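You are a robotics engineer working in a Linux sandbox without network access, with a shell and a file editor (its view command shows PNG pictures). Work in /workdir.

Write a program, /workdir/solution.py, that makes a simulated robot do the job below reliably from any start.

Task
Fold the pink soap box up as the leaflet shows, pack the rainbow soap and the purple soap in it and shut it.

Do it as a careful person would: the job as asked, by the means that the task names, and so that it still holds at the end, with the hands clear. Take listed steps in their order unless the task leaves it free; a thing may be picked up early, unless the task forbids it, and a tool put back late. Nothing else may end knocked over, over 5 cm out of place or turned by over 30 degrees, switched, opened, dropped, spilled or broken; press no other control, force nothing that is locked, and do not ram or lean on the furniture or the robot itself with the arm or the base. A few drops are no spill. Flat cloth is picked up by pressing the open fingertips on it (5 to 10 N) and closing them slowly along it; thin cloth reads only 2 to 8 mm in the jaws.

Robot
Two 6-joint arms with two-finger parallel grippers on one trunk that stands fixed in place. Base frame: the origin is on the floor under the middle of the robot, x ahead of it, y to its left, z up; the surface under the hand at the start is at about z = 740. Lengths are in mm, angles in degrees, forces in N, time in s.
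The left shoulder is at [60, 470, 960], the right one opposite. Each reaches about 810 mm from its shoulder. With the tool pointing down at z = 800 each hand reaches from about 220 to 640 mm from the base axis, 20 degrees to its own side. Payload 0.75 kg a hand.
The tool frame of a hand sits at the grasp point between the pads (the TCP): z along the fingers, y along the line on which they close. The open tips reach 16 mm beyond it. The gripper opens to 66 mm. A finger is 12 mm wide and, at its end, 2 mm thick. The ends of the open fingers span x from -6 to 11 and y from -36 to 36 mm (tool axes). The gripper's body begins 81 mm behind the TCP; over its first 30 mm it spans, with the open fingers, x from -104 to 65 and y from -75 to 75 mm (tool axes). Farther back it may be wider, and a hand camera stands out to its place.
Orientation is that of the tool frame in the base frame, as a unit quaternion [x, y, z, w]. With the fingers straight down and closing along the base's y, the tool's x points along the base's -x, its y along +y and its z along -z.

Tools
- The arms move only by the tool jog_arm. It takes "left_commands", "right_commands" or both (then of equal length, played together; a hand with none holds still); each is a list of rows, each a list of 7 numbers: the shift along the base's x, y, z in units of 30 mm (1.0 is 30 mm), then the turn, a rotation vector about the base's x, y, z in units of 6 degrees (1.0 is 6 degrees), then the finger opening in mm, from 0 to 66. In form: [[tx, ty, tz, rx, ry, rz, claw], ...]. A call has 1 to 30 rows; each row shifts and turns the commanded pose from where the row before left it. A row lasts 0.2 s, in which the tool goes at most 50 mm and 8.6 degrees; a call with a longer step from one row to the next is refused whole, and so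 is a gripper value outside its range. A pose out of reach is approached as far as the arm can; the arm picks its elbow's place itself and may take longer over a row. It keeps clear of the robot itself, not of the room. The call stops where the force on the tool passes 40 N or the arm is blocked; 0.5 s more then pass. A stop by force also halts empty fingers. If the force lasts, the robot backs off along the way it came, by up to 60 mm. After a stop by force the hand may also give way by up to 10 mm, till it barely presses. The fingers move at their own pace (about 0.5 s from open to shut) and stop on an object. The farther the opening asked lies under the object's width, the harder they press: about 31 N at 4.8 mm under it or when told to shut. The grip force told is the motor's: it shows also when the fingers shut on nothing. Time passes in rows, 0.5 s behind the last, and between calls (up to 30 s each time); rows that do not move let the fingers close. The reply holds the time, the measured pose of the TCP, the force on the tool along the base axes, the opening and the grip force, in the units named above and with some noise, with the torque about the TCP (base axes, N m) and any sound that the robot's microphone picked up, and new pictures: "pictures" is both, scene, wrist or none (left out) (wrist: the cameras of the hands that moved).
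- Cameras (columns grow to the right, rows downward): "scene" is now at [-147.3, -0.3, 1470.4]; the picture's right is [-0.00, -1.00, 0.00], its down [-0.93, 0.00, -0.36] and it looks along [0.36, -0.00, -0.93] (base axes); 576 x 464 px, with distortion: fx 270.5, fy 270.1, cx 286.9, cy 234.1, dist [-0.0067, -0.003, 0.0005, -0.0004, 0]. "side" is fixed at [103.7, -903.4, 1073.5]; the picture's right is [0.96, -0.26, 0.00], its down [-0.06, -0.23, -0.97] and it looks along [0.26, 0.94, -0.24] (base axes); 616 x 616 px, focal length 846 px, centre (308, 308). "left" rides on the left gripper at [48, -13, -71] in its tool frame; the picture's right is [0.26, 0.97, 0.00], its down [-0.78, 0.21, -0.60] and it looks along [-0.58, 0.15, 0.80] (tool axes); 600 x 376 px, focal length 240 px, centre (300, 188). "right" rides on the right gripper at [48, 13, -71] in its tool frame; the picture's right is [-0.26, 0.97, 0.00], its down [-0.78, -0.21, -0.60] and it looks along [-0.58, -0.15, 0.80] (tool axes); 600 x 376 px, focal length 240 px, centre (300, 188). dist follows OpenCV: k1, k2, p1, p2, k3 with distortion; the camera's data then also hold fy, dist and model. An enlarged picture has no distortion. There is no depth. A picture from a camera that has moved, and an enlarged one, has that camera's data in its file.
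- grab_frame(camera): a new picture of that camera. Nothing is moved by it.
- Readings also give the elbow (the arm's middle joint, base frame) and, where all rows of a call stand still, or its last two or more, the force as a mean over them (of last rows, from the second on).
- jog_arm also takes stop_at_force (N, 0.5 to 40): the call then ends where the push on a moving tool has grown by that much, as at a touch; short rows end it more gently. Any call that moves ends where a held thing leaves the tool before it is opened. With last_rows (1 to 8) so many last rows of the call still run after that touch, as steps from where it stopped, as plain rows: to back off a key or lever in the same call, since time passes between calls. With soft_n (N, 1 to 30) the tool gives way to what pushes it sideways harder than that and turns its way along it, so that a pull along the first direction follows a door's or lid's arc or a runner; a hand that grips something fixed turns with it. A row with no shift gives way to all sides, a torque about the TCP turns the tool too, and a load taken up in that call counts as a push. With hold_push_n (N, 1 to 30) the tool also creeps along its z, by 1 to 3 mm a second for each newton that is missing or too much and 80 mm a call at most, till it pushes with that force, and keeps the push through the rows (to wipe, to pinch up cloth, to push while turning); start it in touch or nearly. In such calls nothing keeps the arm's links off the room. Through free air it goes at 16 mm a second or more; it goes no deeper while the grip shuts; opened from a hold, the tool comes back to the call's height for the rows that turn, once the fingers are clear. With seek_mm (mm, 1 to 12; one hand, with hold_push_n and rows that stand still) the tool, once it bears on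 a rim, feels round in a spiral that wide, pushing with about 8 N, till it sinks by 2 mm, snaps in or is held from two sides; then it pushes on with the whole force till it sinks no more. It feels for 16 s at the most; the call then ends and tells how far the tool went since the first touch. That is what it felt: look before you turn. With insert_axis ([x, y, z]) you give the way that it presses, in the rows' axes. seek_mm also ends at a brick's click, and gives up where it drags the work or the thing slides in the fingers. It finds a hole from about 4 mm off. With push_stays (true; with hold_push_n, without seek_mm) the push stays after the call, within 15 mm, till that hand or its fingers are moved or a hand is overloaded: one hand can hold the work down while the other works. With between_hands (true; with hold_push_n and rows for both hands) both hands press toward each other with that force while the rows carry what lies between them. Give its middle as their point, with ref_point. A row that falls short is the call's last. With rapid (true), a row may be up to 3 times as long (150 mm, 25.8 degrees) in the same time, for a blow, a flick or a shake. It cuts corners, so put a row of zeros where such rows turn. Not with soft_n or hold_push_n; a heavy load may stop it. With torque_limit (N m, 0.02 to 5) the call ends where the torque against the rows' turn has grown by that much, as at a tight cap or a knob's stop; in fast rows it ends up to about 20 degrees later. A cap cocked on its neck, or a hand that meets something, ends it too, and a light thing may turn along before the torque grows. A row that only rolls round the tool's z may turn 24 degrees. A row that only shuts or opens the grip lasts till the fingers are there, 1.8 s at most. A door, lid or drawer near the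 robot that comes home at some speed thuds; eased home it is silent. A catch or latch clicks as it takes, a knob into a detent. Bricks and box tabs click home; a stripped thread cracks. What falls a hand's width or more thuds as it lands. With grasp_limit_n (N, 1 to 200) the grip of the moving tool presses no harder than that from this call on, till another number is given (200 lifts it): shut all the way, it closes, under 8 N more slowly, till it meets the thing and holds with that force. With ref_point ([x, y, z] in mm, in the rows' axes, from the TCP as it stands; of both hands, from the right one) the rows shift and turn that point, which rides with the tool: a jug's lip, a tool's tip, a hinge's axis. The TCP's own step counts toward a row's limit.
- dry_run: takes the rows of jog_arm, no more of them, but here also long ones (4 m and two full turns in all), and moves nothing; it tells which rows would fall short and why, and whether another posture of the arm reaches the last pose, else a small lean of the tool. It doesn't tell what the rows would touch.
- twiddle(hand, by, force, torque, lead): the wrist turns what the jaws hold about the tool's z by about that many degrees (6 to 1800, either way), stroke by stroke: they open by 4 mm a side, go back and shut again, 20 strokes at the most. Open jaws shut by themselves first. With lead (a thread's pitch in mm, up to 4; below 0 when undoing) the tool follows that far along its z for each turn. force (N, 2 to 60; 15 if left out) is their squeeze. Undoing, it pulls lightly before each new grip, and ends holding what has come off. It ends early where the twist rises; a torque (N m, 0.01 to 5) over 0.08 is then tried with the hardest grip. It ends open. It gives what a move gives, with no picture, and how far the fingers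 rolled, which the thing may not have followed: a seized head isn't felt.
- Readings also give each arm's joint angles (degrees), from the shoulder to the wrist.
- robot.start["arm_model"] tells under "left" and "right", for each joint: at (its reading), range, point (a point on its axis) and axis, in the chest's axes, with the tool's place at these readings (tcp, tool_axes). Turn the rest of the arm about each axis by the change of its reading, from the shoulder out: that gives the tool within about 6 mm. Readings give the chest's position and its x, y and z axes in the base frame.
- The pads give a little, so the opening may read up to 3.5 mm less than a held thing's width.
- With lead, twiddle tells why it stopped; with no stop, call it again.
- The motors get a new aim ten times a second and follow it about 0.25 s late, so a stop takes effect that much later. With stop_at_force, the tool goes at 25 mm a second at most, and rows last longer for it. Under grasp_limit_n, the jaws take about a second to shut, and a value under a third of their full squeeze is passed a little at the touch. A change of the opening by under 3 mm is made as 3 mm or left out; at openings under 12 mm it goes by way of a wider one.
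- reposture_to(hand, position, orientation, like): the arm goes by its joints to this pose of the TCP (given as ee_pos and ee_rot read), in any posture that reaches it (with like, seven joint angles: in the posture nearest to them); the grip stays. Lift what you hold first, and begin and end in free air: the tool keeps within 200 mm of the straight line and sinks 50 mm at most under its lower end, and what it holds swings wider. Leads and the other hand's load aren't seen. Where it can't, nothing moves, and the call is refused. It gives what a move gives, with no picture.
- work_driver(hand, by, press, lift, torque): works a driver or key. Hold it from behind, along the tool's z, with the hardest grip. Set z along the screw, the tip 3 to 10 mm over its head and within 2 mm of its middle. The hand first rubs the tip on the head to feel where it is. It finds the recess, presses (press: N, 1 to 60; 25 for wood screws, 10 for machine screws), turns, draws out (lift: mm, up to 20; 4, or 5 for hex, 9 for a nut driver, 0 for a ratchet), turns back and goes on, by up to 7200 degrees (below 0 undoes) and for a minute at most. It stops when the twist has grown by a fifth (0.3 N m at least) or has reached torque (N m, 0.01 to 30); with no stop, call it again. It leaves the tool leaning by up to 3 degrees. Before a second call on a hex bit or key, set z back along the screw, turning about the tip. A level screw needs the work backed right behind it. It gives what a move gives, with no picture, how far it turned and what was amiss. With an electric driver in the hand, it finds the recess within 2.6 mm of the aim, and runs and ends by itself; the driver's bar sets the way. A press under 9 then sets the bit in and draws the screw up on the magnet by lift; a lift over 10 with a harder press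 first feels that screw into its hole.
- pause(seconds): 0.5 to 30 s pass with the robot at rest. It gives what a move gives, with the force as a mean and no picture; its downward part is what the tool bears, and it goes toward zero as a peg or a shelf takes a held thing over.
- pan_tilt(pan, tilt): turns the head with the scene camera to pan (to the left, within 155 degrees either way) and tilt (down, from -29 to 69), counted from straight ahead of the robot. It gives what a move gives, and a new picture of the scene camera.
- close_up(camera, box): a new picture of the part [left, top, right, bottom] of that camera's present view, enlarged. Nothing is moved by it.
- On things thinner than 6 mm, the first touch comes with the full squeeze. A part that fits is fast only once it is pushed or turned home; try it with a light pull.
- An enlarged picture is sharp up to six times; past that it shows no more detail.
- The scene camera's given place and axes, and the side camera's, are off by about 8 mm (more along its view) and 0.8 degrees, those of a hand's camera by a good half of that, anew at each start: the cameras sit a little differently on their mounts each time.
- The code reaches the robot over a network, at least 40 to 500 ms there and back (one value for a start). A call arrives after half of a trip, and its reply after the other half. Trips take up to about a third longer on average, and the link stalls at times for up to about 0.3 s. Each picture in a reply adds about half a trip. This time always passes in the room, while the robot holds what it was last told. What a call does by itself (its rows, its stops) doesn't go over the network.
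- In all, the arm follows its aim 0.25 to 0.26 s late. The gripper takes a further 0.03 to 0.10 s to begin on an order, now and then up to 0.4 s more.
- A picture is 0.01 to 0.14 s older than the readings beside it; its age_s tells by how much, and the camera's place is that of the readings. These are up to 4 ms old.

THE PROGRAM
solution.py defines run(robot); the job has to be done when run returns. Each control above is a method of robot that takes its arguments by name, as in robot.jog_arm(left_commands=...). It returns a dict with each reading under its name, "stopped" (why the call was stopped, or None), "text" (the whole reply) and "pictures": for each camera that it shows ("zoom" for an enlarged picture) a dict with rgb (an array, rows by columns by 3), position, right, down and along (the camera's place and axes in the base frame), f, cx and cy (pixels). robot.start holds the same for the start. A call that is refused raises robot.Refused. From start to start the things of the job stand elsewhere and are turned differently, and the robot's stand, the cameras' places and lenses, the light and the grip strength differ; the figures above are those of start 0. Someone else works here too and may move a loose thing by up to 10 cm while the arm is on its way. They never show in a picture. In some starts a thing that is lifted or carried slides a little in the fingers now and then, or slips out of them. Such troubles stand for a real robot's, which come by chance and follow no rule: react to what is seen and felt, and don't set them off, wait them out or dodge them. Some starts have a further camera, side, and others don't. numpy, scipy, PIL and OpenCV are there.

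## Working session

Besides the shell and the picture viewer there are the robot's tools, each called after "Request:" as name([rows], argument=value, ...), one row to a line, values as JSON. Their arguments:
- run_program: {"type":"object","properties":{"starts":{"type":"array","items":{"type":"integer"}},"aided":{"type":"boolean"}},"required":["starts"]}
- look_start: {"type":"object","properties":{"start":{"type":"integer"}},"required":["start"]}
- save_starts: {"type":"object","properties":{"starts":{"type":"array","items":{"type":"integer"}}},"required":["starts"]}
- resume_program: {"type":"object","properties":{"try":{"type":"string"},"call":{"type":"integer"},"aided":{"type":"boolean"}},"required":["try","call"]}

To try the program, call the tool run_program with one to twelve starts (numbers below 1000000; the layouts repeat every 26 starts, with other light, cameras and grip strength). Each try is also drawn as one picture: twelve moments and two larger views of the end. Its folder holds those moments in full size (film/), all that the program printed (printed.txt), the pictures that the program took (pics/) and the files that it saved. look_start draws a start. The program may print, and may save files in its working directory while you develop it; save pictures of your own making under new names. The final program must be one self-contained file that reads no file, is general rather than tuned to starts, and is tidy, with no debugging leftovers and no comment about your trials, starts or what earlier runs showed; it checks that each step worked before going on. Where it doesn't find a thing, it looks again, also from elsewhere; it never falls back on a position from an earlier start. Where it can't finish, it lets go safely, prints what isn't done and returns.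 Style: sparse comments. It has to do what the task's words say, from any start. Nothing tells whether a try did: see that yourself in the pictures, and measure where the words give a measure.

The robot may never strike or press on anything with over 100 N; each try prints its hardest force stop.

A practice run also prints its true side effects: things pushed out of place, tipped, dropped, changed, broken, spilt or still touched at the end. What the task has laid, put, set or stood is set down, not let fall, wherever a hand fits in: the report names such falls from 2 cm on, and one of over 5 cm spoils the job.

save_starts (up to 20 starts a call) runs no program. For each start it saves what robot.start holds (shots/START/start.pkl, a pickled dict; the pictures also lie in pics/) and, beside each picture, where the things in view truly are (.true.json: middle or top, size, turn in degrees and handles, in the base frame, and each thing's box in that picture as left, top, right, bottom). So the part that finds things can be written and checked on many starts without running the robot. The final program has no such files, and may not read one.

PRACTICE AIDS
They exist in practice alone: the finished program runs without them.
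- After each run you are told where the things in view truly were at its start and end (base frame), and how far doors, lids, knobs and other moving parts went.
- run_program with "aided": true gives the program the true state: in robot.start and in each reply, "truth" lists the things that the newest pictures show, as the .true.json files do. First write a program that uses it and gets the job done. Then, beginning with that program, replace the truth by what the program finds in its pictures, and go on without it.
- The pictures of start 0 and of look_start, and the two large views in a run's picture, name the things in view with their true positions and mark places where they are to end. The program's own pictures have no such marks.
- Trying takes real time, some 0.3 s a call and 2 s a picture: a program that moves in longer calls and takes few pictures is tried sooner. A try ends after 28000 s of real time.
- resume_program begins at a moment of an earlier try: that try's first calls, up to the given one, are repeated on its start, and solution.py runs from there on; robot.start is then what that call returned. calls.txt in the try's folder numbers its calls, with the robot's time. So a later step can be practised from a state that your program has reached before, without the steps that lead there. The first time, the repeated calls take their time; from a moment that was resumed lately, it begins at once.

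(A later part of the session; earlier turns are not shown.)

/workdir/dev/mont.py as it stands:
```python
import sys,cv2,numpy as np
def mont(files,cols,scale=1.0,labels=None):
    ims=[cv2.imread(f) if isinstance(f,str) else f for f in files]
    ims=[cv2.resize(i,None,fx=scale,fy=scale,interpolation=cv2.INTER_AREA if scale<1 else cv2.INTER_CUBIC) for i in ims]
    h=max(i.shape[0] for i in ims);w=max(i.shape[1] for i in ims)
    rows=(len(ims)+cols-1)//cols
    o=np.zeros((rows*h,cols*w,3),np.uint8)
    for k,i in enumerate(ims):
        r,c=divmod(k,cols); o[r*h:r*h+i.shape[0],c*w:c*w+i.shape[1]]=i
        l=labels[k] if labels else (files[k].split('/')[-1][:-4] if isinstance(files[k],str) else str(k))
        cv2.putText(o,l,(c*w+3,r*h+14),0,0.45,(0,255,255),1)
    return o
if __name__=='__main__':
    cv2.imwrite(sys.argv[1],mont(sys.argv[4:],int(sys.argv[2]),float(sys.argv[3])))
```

```bash
cd /workdir && for s in 22 6; do echo "--- $s"; awk '/do front wall/{f=1} f' runs/085_start$s/log.txt | grep -v "press \|find_box\|soap " | head -42| cut -c1-230; done
```

```text
--- 22
#225 do front wall [338.2 176.3 158. ] 0.26 left [[-90 [0.0 40.0 -60.0 36.0 0.60]] [-90 [0.0 68.0 -60.0 36.0 0.60]]]
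#227 locate left [[90 1.00] [90 1.00]] [2.1 1.7] {}  |  err [ 7.3 -2.  -1.1]
#229 locate right [[99 0.91] [100 0.92]] [-2.5 -1. ] {}  |  err [ 4.8 -3.  -0.8]
#234 locate left [[96 1.00] [95 1.00]] [-0.3 -0.9] {}  |  err [ 7.  -1.9 -1.2]
#236 table [6. 1.] [-1.5  4.  20. ]
#241 pressed [4.5 0.8] [ 0.9 20.2 26.2] |  at [332. 178. 159.   0.] | [-3.6 10.3] 9 | [-4.5 13.5] 11 | [-6.  18.9] 10 | [-7.6 23.7] 10 | [-10.3  29. ] 10 | [-13.1  32.8] 12
#249 pried [-13.1  32.8] 35.1 |  {IW:13.7 WT:19.8 FW:11.5}
#254 [73 0 12] [80.7  0.5] |  {IW:-0.10 WT:5.6 FW:-0.10}
#256 [71.5 8 8] [71.4  5.9] |  {IW:1.5 WT:8.2 FW:2.4}
#258 [70 15 3] [69.7 13.3] |  {IW:4.5 WT:12.0 FW:4.7}
#260 [66 23 -4] [66.  21.5] |  {IW:9.6 WT:18.1 FW:6.2}
#262 [60 27 -8] [60.5 26.2] |  {IW:14.1 WT:32.7 FW:0.60} at [332. 176. 158.   0.]
#264 [51 29 -6] [43.1 31. ] |  {IW:12.7 WT:67.6}
#266 [38 29 3] [31.7 31.2] |  {IW:9.8 WT:78.7 FW:6.9}
#268 [26 27 10] [19.8 29. ] |  {FW:6.0 WT:108}
#270 bent [19.8 29. ] |  {IW:8.4 FW:3.7 WT:111}
#274 locate left [[74 0.97] [74 0.97]] [-2.6 -1.9] {front wall:6.8 wall top:59.6} [[35973 5.3 61.4] [35935 13.6 50.8] [35990 6.8 59.6]] |  {IW:1.5 WT:63.1 FW:1.3} err [ 5.4 -0.8 -0.2]
#277 table [6.6 0.7] [-8.9  9.  18.7]
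#280 STOP stopped in row 2 (left hand): the force on the tool passed its limit at 40 N (the readings True
#280 TROUBLE stopped in row 2 (left hand): the force on the tool passed its limit at 40 N (the readings are from after the stop); the commanded pose is now the measured one |  {WT:64.2}
#287 states [[16154 7.6] [16106 6.5] [16122 5.7]]
#287 survey {WT:63.0} err [ 5.1 -4.1  0.4]
#287 plan front wall here 0.29 there [340.  180.  148.4] 0.25 0.13
#287 do front wall [337.1 171.9 158.4] 0.29 left [[-90 [0.0 40.0 -60.0 36.0 0.60]] [-90 [0.0 68.0 -60.0 36.0 0.60]]]
#289 locate left [[84 0.97] [86 0.99]] [-0.9  3.8] {front wall:5.9}  |  err [ 4.2 -0.3 -0.2]
#291 locate right [[94 0.88] [94 0.91]] [ 0.3 -2.1] {}  |  err [ 4.5 -2.4 -0. ]
#296 locate left [[83 0.99] [77 0.99]] [0.8 0.6] {}  |  err [ 5.   0.3 -0.2]
#299 table [6.5 0.9] [-6.5  8.1 18.7]
#305 pressed [-3.8  0.8] [-2.1 15.4 13.7] |  {WT:66.2} | [-6.1  7.9] 10 | [-6.5 10.2] 10 | [-7.6 13.5] 11 | [-9.5 17.7] 9 | [-11.8  21.2] 9 | [-14.5  24.6] 7
#313 pried [-14.5  24.6] 24.6 |  {FW:44.6}
#318 locate left [[125 0.93] [92 0.98]] [-0.6 -1. ] {front wall:18.8} [[30458 18.8] [30458 18.8] [30458 18.8]] |  {WT:63.3 FW:21.4} err [ 4.3  0.3 -1.3]
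#322 swing [-4.3  0.2] |  {WT:62.0 FW:86.4 LFE:95.4 RFE:95.3 RS:79.0}
#324 over [-4.3  0.2] |  {WT:61.0 FW:88.6 LFE:98.7 RFE:98.5} at [332. 174. 158.   0.]
#328 locate left [[20 0.12] [19 0.15]] [-3.  -0.6] {front wall:51.5}  |  {FW:49.7 LFE:85.0 RFE:84.2} err [1.4 0.7 0.6]
#328 == curled t 699 real 940
#334 [[62 31] [34 51]] 0.18 -0.23 -1.4 [0.75 0] |  at [333. 176. 158.   0.]
#336 [[42 30] [14 51]] 0.97 -1.0 1.0 [0.77 0] |  {WT:63.2 FW:54.1}
#338 [[28 30] [0 51]] -0.42 0.88 0.80 [2.9 0] |  {WT:66.9 FW:67.9}
#341 [[17 30] [-11 51]] -1.6 -0.68 1.1 [2.2 1] |  {WT:76.6 FW:73.2}
#345 [[7 28] [-20 49]] 0.02 -0.28 -0.71 [2.5 2] |  {IW:2.9 FW:81.4 RFE:98.0 LFE:98.3}
#348 [[4 26] [-24 44]] -1.3 -0.28 0.71 [3.8 1] |  {IW:4.6 FW:89.4 RFE:110 LFE:110 RS:82.0 LS:82.0}
#351 [[3 23] [-24 37]] 0.02 -0.44 1.4 [6.6 1] |  {WT:89.2 IW:8.1 FW:88.0 RFE:109 RS:89.7 LS:89.8}
--- 6
#195 do front wall [319.5 180.5 127.9] 0.55 left [[-90 [22.0 40.0 -30.0 36.0 0.60]] [-90 [0.0 68.0 -30.0 36.0 0.60]]]
#197 locate left [[108 0.98] [101 0.98]] [ 1.5 -0.7] {}  |  err [-7.9 -2.2 -0.1]
#199 locate right [[130 1.00] [132 1.00]] [-1.5 -0.1] {}  |  err [-9.4 -2.3  0.2]
#203 locate left [[70 1.00] [70 1.00]] [ 0.1 -0.4] {}  |  err [-7.8 -1.6 -0.1]
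#205 table [5.7 0.6] [ 3.9  0.6 18.6]
#209 pressed [-2.9  1. ] [12.7  3.9 -2.1] |  at [328. 180. 128.   0.] | [-4.6 11.4] 11 | [-5.7 16.4] 14 | [-7.4 22. ] 13 | [-9.9 27.5] 13 | [-12.5  31.9] 14 | [-18.8  35.8] 10
#217 pried [-18.8  35.8] 35.1 |  {IW:13.8 WT:31.5 FW:13.6}
#222 [73 0 12] [71.2  0.7] |  {IW:0.70 WT:12.0 FW:-0.10}
#224 [71.5 8 8] [68.8  9.7] |  {IW:2.8 WT:17.5 FW:3.0}
#226 [70 15 3] [65.9 16.6] |  {IW:5.8 WT:22.7 FW:4.7} at [326. 179. 129.   0.]
#228 [66 23 -4] [60.9 24.6] |  {IW:9.8 WT:29.6 FW:6.7}
#230 [60 27 -8] [56.5 29.2] |  {IW:12.1 WT:36.3}
#232 [51 29 -6] [43.9 30.7] |  {WT:58.5}
#234 [38 29 3] [30.3 27.6] |  {IW:10.3 WT:81.3 FW:5.5}
#236 [26 27 10] [16.7 25.2] |  {IW:9.3 FW:6.7 WT:116}
#238 bent [16.7 25.2] |  {IW:8.1 WT:117}
#242 locate left [[56 0.95] [53 0.96]] [-3.6 -2.7] {front wall:6.6 wall top:63.6} [[30694 0 75.9] [30304 35.7 20.4] [30756 6.6 63.6]] |  {IW:1.5 WT:67.3 FW:1.3} err [-8.4 -1.3 -0.4]
#245 table [5.  0.7] [-1.2  3.8 19.6]
#248 pressed [-2.1  0.9] [18.9  3.3 -2. ] |  {WT:70.3} | [-6.   7.6] 13 | [-7.3 10.2] 13 | [-8.7 13.3] 13 | [-11.   17.1] 12 | [-17.9  18.8] 8 | [-20.1  21.1] 9 | [-22.6  23.4] 6
#257 pried [-22.6  23.4] 24.6 |  {WT:67.5 FW:61.5}
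#262 locate left [[48 0.71] [67 1.00]] [0.2 1.3] {front wall:33.4} [[27580 33.5] [27580 33.5] [27585 33.4]] |  {FW:31.3} err [-8.3 -1.  -0.1]
#266 swing [-2.4 -0. ] |  {WT:69.3 FW:84.1 BW:2.3 LFE:97.0 RFE:96.8 RS:78.5 LS:78.4} at [326. 179. 129.   2.]
#268 over [-2.4 -0. ] |  {WT:67.0 FW:87.6 LFE:102 RFE:101}
#272 locate left [[0 0.0] [0 0.0]] [0. 0.] {front wall:47}  |  {BW:1.0 FW:48.9 RFE:84.3 LFE:85.2} err [-7.3 -0.  -0.1] at [325. 178. 129.   0.]
#274 locate left [[16 0.03] [14 0.82]] [0. 0.] {front wall:47}  |  err [-7.3 -0.  -0.1]
#275 TROUBLE the box isn't where it was expected | 
#282 states [[8900 53.5] [7621 21.7] [7486 8.4]]
#282 survey err [-6.4  3.  -0.4]
#282 plan front wall here 0.55 there [340.  180.  128.6] 0.61 0.13
#282 do front wall [318.6 181.  128.6] 0.55 left [[-90 [22.0 40.0 -30.0 36.0 0.60]] [-90 [0.0 68.0 -30.0 36.0 0.60]]]
#284 locate left [[38 0.68] [38 0.57]] [0. 0.] {front wall:53.5}  |  err [-6.4  3.  -0.4]
#286 locate left [[104 0.84] [101 0.88]] [-0.8 -5.3] {front wall:49.0}  |  err [-7.2 -2.3 -0.7]
#289 locate right [[128 0.78] [139 1.00]] [-1.6  0.4] {}  |  err [-8.8 -1.9 -0.2]
#294 locate left [[0 0.50] [0 0.50]] [0. 0.] {}  |  err [-7.2 -2.3 -0.7]
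#296 locate left [[58 0.51] [57 0.52]] [0. 0.] {}  |  err [-7.2 -2.3 -0.7]
#297 TROUBLE the box isn't where it was expected | 
#304 survey err [-6.6  1.8 -0.5]
#304 plan front wall here 0.55 there [340.  180.  128.5] 0.62 0.13
#304 do front wall [318.4 179.8 128.5] 0.55 left [[-90 [22.0 40.0 -30.0 36.0 0.60]] [-90 [0.0 68.0 -30.0 36.0 0.60]]]
#306 locate left [[38 0.69] [39 0.43]] [0. 0.] {front wall:49.0}  |  err [-6.6  1.8 -0.5]
#308 locate left [[99 0.85] [109 0.85]] [-1.4 -4.1] {front wall:48.0}  |  err [-7.9 -2.3 -0.4]
#311 locate right [[123 0.78] [138 1.00]] [-0.6 -0.9] {}  |  err [-8.5 -3.2 -0.2]
```

```bash
cd /workdir && for s in 16; do echo "--- $s"; awk '/do front wall/{f=1} /== front_wall/{f=0} f' runs/085_start$s/log.txt | grep -v "press \|find_box\|soap " | head -82| cut -c1-200; done;  for s in 7 25 12 18 13 5; do echo "--- $s"; awk '/do front wall/{f=1} /== front_wall/{f=0} f' runs/085_start$s/log.txt | grep "do front\|locate.*front wall\|over\|TEXT" | cut -c1-220; done
```

```text
--- 16
#193 do front wall [363.  158.9 115.8] 0.64 left [[-90 [22.0 40.0 -60.0 36.0 -0.0]] [-90 [0.0 68.0 -60.0 36.0 -0.0]]]
#195 locate left [[117 0.99] [115 0.99]] [0.2 0.2] {}  |  err [-6.8  1.1 -0.1]
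#197 locate right [[94 0.99] [98 0.99]] [-2.2  0.4] {}  |  err [-9.1  1.5 -0.3]
#203 locate left [[101 1.00] [103 1.00]] [-0.2 -0.7] {}  |  err [-7.   1.4 -0.5]
#205 table [6.5 0.7] [ 4.2 -0.3 18.1]
#208 pressed [-3.8  0.6] [17.5  1.7 -3.4] |  at [369. 155. 116.   0.] | [-5.6 15.4] 13 | [-6.3 18.7] 15 | [-8.1 23.7] 16 | [-10.4  28.9] 15 | [-13.6  34.1] 16
#215 pried [-13.6  34.1] 35.1 |  {IW:13.6 WT:17.5 FW:12.6}
#220 [73 0 12] [72.5  1.9] |  {IW:0.70 WT:4.8 FW:0.80}
#222 [71.5 8 8] [70.5 10.8] |  {IW:3.2 WT:8.5 FW:4.7}
#224 [70 15 3] [68.1 18.7] |  {IW:6.7 WT:12.5 FW:7.5}
#226 [66 23 -4] [63.9 27.2] |  {IW:11.5 WT:17.9 FW:9.7}
#228 [60 27 -8] [58.8 32.8] |  {IW:13.7 WT:29.1 FW:8.7}
#230 [51 29 -6] [39.1 31.3] |  {IW:9.7 WT:68.8 FW:6.4}
#232 [38 29 3] [29.1 26.9] |  {WT:87.5}
#234 [26 27 10] [14.7 24.6] |  {IW:8.6 FW:8.6 WT:122 RFE:84.7}
#236 bent [14.7 24.6] |  {FW:7.5}
#240 locate left [[71 0.97] [70 0.97]] [-2.7 -1.3] {front wall:7.7 wall top:66.4} [[41950 1.1 75.4] [41429 36.4 24.2] [41954 7.7 66.4]] |  {IW:1.5 WT:70.7 FW:1.3} err [-7.7  2.1 -0.2]
#243 table [5.5 0.9] [-3.6  3.  16.6]
#246 pressed [-3.6  1.3] [20.1 -0.8 -0.7] |  | [-5.3 10. ] 18 | [-6.4 13.6] 16 | [-8.3 17.1] 16 | [-9.9 20.4] 15 | [-11.9  23.3] 15
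#253 pried [-11.9  23.3] 24.6 |  {FW:40.5}
#258 locate left [[132 0.88] [85 1.00]] [ 1.1 -0.5] {front wall:14.8} [[37028 14.8] [37028 14.8] [37028 14.8]] |  {FW:18.9} err [-6.6  1.6 -0.5]
#262 swing [-5.7 -0. ] |  {WT:63.3 FW:90.7 LFE:103 RFE:109 RS:76.0 LS:79.5}
#264 over [-5.7 -0. ] |  {WT:62.2 BW:1.2 FW:92.5 LFE:106 RFE:111}
#268 locate left [[24 0.16] [25 0.16]] [-0. -2.] {front wall:52.2} [[34047 53.4] [34142 52.2]] |  {FW:52.1 RFE:85.9 LFE:82.9} err [-6.6 -0.4 -0.8]
#268 == curled t 556 real 751
#277 [[62 31] [34 51]] 1.5 0.46 -1.3 [0.91 2] |  {BW:0.10}
#279 [[42 30] [14 51]] -0.59 -0.07 0.90 [0.89 0] |  {WT:64.4}
#281 [[28 30] [0 51]] 1.2 0.86 0.90 [0.73 0] |  {WT:71.1 FW:61.3}
#283 [[17 30] [-11 51]] 0.56 0.59 0.90 [0.90 0] |  {WT:77.5 FW:68.9}
#285 [[7 28] [-20 49]] 0.18 1.0 1.7 [1.3 0] |  {WT:79.3 FW:75.7 LFE:90.9 RFE:94.9}
#289 [[4 26] [-24 44]] -2.0 -0.07 1.1 [6.2 2] |  {WT:81.7 IW:6.2 FW:82.8 LFE:103 RFE:109 LS:82.6 RS:81.2}
#292 [[3 23] [-24 37]] 0.18 -1.1 1.3 [12.1 1] |  {WT:96.3 IW:9.1 FW:81.5 LFE:102 RFE:110 LS:91.4 RS:92.4}
#296 [[3 20] [-23 30]] -0.57 5.0 2.3 [18.3 2] |  {IW:11.3 LFE:95.8 RFE:109}
#300 [[2 17] [-21 23]] -0.75 11.1 5.1 [27.7 2] |  {WT:94.4 IW:14.6 LFE:88.9 RFE:106} at [368. 153. 116.   0.]
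#301 TROUBLE the front wall jams | 
#308 states [[10702 55.6] [10608 57.1 52.8] [10614 52.8 81.1 99.9]]
#308 survey {RFE:85.9 RS:80.8 IW:1.3 WT:71.2 FW:52.1 LFE:82.9 LS:81.3} err [-7.   0.8  0.1]
#308 plan front wall here 0.66 there [340.  200.  136.1] 0.65 0.15
#308 do front wall [361.  154.8 116.1] 0.66 left [[-90 [22.0 40.0 -60.0 36.0 -0.0]] [-90 [0.0 68.0 -60.0 36.0 -0.0]]]
#310 locate left [[44 0.42] [44 0.38]] [0. 0.] {front wall:55.6}  |  err [-7.   0.8  0.1]
#312 locate left [[86 0.93] [87 0.77]] [-1.5 -1.7] {front wall:51.1}  |  err [-8.5 -0.9 -0.5]
#315 locate right [[83 0.97] [84 0.97]] [0.3 2.6] {}  |  err [-8.2  1.8  0.1]
#320 locate left [[30 0.33] [34 0.35]] [0. 0.] {}  |  err [-8.5  0.1 -0.5]
#322 locate left [[72 0.73] [76 0.89]] [ 0.7 -1.6] {}  |  err [-7.8 -0.4 -0.8]
#323 == curled t 636 real 852
#330 [[62 31] [34 51]] -0.88 0.94 -0.81 [1.5 0] |  at [368. 151. 116.   0.]
#333 [[42 30] [14 51]] 1.4 0.78 -1.4 [1.4 1] | 
#335 [[28 30] [0 51]] 0.31 0.54 -1.4 [0.44 0] |  {WT:73.0 FW:61.8}
#337 [[17 30] [-11 51]] 0.51 0.46 -1.4 [0.85 0] |  {WT:77.4 FW:69.2 LFE:84.4}
#340 [[7 28] [-20 49]] -1.3 -0.08 0.19 [2.9 1] |  {WT:78.9 FW:79.8 LFE:94.9 RFE:94.3}
#344 [[4 26] [-24 44]] 1.4 -0.18 0.91 [3.6 2] |  {WT:84.2 IW:6.7 LFE:97.1 RFE:96.3 LS:83.8 RS:83.9}
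#348 [[3 23] [-24 37]] -2.0 -1.8 0.59 [6.4 2] |  {WT:96.6 IW:7.8 FW:85.4 LFE:103 RFE:103 LS:92.2 RS:92.2}
#350 STOP stopped in row 4 (left hand): the held thing left the tool; the commanded pose is now the  True
#353 [[3 20] [-23 30]] -2.1 -2.4 1.0 [3.0 2] |  {WT:98.5 IW:22.8 FW:86.9 LFE:89.5 RFE:89.6 LS:90.4 RS:90.4}
#355 STOP stopped in row 2 (left hand): the held thing left the tool; the commanded pose is now the  True
#358 [[2 17] [-21 23]] 0.77 2.2 -1.6 [3.3 2] |  {IW:36.0}
#362 [[2 12] [-20 16]] -1.4 -1.0 -1.7 [3.7 2] |  {FW:88.1 IW:58.2 BW:2.7} at [367. 150. 116.   3.]
#366 [[2 9] [-19 11]] -0.96 -0.88 -0.60 [3.2 2] |  {WT:97.5 BW:0.0} at [368. 150. 116.   0.]
#368 rock -9 0 2.6 25.1 0 |  {IW:54.4}
#370 rock -7 0 2.6 22.6 0 |  {IW:57.9}
#372 rock -5 15 3.2 19.8 0 |  {IW:72.7 BW:2.1 WT:88.2} at [368. 150. 116.   2.]
#374 rock -4 0 2.4 20.3 0 |  {BW:0.10} at [368. 150. 116.   0.]
#376 rock -5 15 2.4 14.4 0 |  {IW:98.9 WT:73.1}
#378 rock -4 -6 3.4 13.7 0 |  {IW:103 FW:90.8 WT:69.1 LFE:91.9 RFE:91.9 LS:87.1 RS:87.1}
#380 rock -9 0 2.7 22.8 0 |  {FW:88.0 IW:86.3 WT:78.5 RFE:89.2 LFE:89.2}
#382 rock -7 0 2.4 16.3 0 |  {IW:89.1}
#384 rock -5 15 2.5 13.7 0 |  {FW:89.0 IW:103 WT:70.1}
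#386 rock -4 0 2.5 12.2 0 | 
#388 rock -5 15 2.2 13.7 0 |  {IW:104 WT:73.9}
#390 TEXT [heard: click, click]
#390 rock -4 -6 3.2 8.7 2 |  {IW:98.8 FW:90.7 WT:81.9 RS:88.2 LS:88.2}
#393 locate left [[63 1.00] [62 1.00]] [0.2 0.7] {front wall:92.3 wall top:79.5 inner wall:100}  |  {IW:96.5 FW:89.2} err [-7.6  3.3  0. ]
--- 7
#192 do front wall [319.6 160.  156.2] 0.24 left [[-90 [0.0 40.0 -60.0 36.0 0.60]] [-90 [0.0 68.0 -60.0 36.0 0.60]]]
#241 locate left [[79 0.93] [82 0.93]] [-2.1 -2.2] {front wall:5.5 wall top:60.9} [[40028 5.5 60.9] [39566 30.8 25.0] [39994 7.4 58.7]] |  {IW:1.5 WT:62.9 FW:1.3} err [-1.3  4.1  0.4]
#260 locate left [[41 0.80] [85 0.99]] [ 0.  -0.1] {front wall:29.2} [[33417 29.2] [33417 29.2] [33417 29.2]] |  {WT:63.0 FW:25.2} err [-1.2  4.   0.3]
#266 over [-2.9 -0.2] |  {WT:61.8 FW:84.9 LFE:90.7 RFE:93.0}
#270 locate left [[25 0.17] [28 0.62]] [-1.6  2.3] {front wall:51.1} [[31651 51.1] [31605 50.9]] |  {BW:1.2 FW:48.1 LFE:85.7 RFE:84.8} err [-2.9  6.2  0.5]
#319 TEXT [heard: click, click]
#322 locate left [[58 1.00] [59 1.00]] [2.1 0.6] {front wall:94.1 wall top:75.2 inner wall:100.0}  |  {IW:96.6} err [-1.7  4.9  0.3]
--- 25
#197 do front wall [341.2 160.6 157. ] 0.18 left [[-90 [0.0 40.0 -60.0 36.0 0.60]] [-90 [0.0 68.0 -60.0 36.0 0.60]]]
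#244 locate left [[63 0.94] [62 0.94]] [-1.  -1.1] {front wall:6.6 wall top:63.1} [[32600 6.6 63.1] [32480 13.7 54.1] [32570 8.5 60.9]] |  {IW:1.5 WT:66.1 FW:1.3} err [0.4 2.  0.5]
#264 locate left [[94 1.00] [92 1.00]] [0.1 0.4] {front wall:29.4} [[26466 29.4] [26466 29.4] [26466 29.4]] |  {WT:66.2 FW:25.3} err [0.5 1.4 0.3]
#270 over [-3.7 -0.3] |  {FW:87.1 LFE:94.9 RFE:96.7}
#274 locate left [[17 0.22] [18 0.12]] [-1.4 -0.7] {front wall:50.8} [[25152 50.8] [24870 49.3]] |  {FW:49.4 LFE:85.6 RFE:83.7} err [-1.9  1.7  0.4]
#324 TEXT [heard: click, click]
#327 locate left [[41 1.00] [41 1.00]] [0.2 0.8] {front wall:91.3 wall top:79.0 inner wall:100}  |  {IW:96.3} err [-1.7  1.5  0.3]
--- 12
#199 do front wall [339.2 155.9 161.6] 0.18 left [[-90 [0.0 40.0 -60.0 36.0 0.60]] [-90 [0.0 68.0 -60.0 36.0 0.60]]]
#246 locate left [[45 0.95] [46 0.94]] [-0.8 -1.5] {front wall:5.8 wall top:58.9} [[29707 5.8 58.9] [29648 9.5 54.6] [29669 8.1 56.9]] |  {IW:1.5 WT:62.1 FW:1.3} err [ 6.8 -0.  -0.3]
#265 locate left [[78 0.97] [72 0.96]] [-1.4  0.7] {front wall:24.6} [[25147 24.6] [25147 24.6] [25147 24.6]] |  {WT:62.2 FW:20.1} err [ 5.4  0.7 -0.5]
#271 over [-4.1  0.3] |  {FW:90.7 LFE:101 RFE:97.8}
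#275 locate left [[0 0.01] [0 0.01]] [ 2.7 -2.9] {front wall:52.0} [[20949 54.1] [20979 52.0]] |  {FW:51.3 LFE:85.6 RFE:85.3} err [ 8.1 -2.3 -0.1]
#322 TEXT [heard: click, click]
#325 locate left [[37 0.99] [38 0.99]] [-0.2  0. ] {front wall:91.4 wall top:76.7 inner wall:100}  |  {IW:97.2 FW:89.2 LFE:89.4 RFE:89.4} err [ 6.9 -0.2 -0.8]
--- 18
#193 do front wall [341.8 203.  142.3] 0.40 left [[-90 [0.0 40.0 -90.0 36.0 -0.0]] [-90 [0.0 68.0 -90.0 36.0 -0.0]]]
#240 locate left [[66 0.96] [66 0.96]] [-3.5  0. ] {front wall:5.5 wall top:62.7} [[35942 3.0 65.7] [35995 5.5 62.7]] |  {IW:1.5 WT:64.8 FW:1.3} err [ 2.7  2.7 -0.3]
#260 locate left [[109 0.97] [108 0.97]] [-0.   0.3] {front wall:27.7} [[32590 27.7] [32590 27.7] [32590 27.7]] |  {WT:64.9 FW:23.1} err [ 3.7  2.  -1.2]
#266 over [-3.8 -3. ] |  {FW:89.3 RFE:97.8 LFE:97.6}
#270 locate left [[21 0.17] [21 0.17]] [ 0.2 -0.5] {front wall:50.3} [[29923 50.4] [29939 50.3]] |  {FW:50.2 LFE:85.5 RFE:84.7} err [ 3.9  1.5 -1.4]
#316 TEXT [heard: click, click]
#319 locate left [[56 1.00] [56 1.00]] [-0.8  1.6] {front wall:93.1 wall top:77.9 inner wall:100}  |  {IW:95.7} err [ 3.1  3.1 -0.8]
--- 13
#216 do front wall [340.5 202.  149.3] 0.42 left [[-90 [0.0 40.0 -90.0 36.0 -0.0]] [-90 [0.0 68.0 -90.0 36.0 -0.0]]]
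#263 locate left [[82 0.95] [77 0.95]] [-3.2 -1.9] {front wall:7.0 wall top:59.6} [[41216 4.5 62.5] [40826 30.6 26.1] [41246 7.0 59.6]] |  {IW:1.5 WT:63.4 FW:1.2} err [-0.2  8.2  1.4]
#282 locate left [[147 0.91] [94 0.98]] [ 0.4 -0.5] {front wall:26.6} [[35632 26.6] [34782 18.9] [34782 18.9]] |  {WT:63.5 FW:21.6} err [0.2 7.7 1.3]
#288 over [-3.1 -0.1] |  {WT:61.0 FW:86.0 LFE:91.8}
#292 locate left [[31 0.32] [25 0.80]] [-0.4  1.7] {front wall:51.5} [[34185 51.9] [34226 51.5] [32928 7.4]] |  {FW:48.1 LFE:85.0} err [-0.2  9.4  1.1]
#336 TEXT [heard: click, click]
#339 locate left [[70 1.00] [65 1.00]] [ 0.7 -1.2] {front wall:92.7 wall top:79.9 inner wall:100}  |  {IW:97.0} err [0.5 7.2 1.3]
--- 5
#169 do front wall [341.4 141.9 163.3] 0.19 left [[-90 [0.0 40.0 -60.0 36.0 0.60]] [-90 [0.0 68.0 -60.0 36.0 0.60]]]
#217 locate left [[65 0.99] [67 0.99]] [-1.5 -1.7] {front wall:5.3 wall top:57.5} [[34640 3.4 59.8] [34596 10.4 50.9] [34660 5.3 57.5]] |  {IW:1.4 WT:59.2 FW:1.3} err [-1.2  4.9  0.5]
#236 locate left [[191 0.93] [124 0.96]] [1.2 0.3] {front wall:21.1} [[27076 21.1] [27076 21.1] [27076 21.1]] |  {WT:59.3 FW:23.7} err [-0.1  5.2  0.1]
#242 over [-2.1 -0.6] |  {WT:57.4 FW:85.1 LFE:92.2 RFE:89.9}
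#246 locate left [[19 0.30] [21 0.31]] [-1.8 -0.2] {front wall:48.5} [[25312 48.5] [25310 48.2]] |  {FW:47.3 LFE:84.7 RFE:84.9} err [-1.9  5.   0.9]
#302 TEXT [heard: click, click]
#305 locate left [[51 0.99] [79 0.99]] [-5.2 -0.4] {front wall:96.1 wall top:79.0 inner wall:100}  |  {FW:89.2 LFE:89.4 RFE:89.4} err [-1.2  6.5  1.1] at [336. 133. 163.   0.]
```

```bash
cd /workdir && awk '/^#351/{f=1} f' runs/085_start22/log.txt | grep -v "press \|find_box\|soap " | head -8| cut -c1-230; python3 dev/mont.py dev/m.png 3 1 runs/085_start6/o0{262,272,274}.jpg runs/085_start12/o0{265,275,325}.jpg runs/085_start0/o0325.jpg runs/085_start22/o0{274,328}.jpg
```

```text
#351 [[3 23] [-24 37]] 0.02 -0.44 1.4 [6.6 1] |  {WT:89.2 IW:8.1 FW:88.0 RFE:109 RS:89.7 LS:89.8}
#355 [[3 20] [-23 30]] 0.72 4.8 0.84 [20.4 2] |  {WT:94.7 IW:11.0 FW:85.5 RFE:104 LFE:105 RS:92.2 LS:92.2}
#357 STOP stopped in row 3 (left hand): the force on the tool passed its limit at 50 N (the readings True
#358 TROUBLE stopped in row 3 (left hand): the force on the tool passed its limit at 50 N (the readings are from after the stop); the commanded pose is now the measured one |  {IW:14.3 FW:84.2 LFE:89.1 RFE:91.6 LS:90.4 RS:90.7}
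#365 states [[14162 54.9] [14185 57.5 60.3] [14242 57.6 85.7 99.0]]
#365 survey {IW:6.8 WT:63.5 RFE:84.2 FW:51.2 LFE:85.0 RS:79.9 LS:81.1} err [ 5.8 -4.9  0.2] at [334. 178. 158.   0.]
#365 plan front wall here 0.23 there [340.  180.  148.2] 0.26 0.13
#365 do front wall [339.8 173.1 158.2] 0.23 left [[-90 [0.0 40.0 -60.0 36.0 0.60]] [-90 [0.0 68.0 -60.0 36.0 0.60]]]
```

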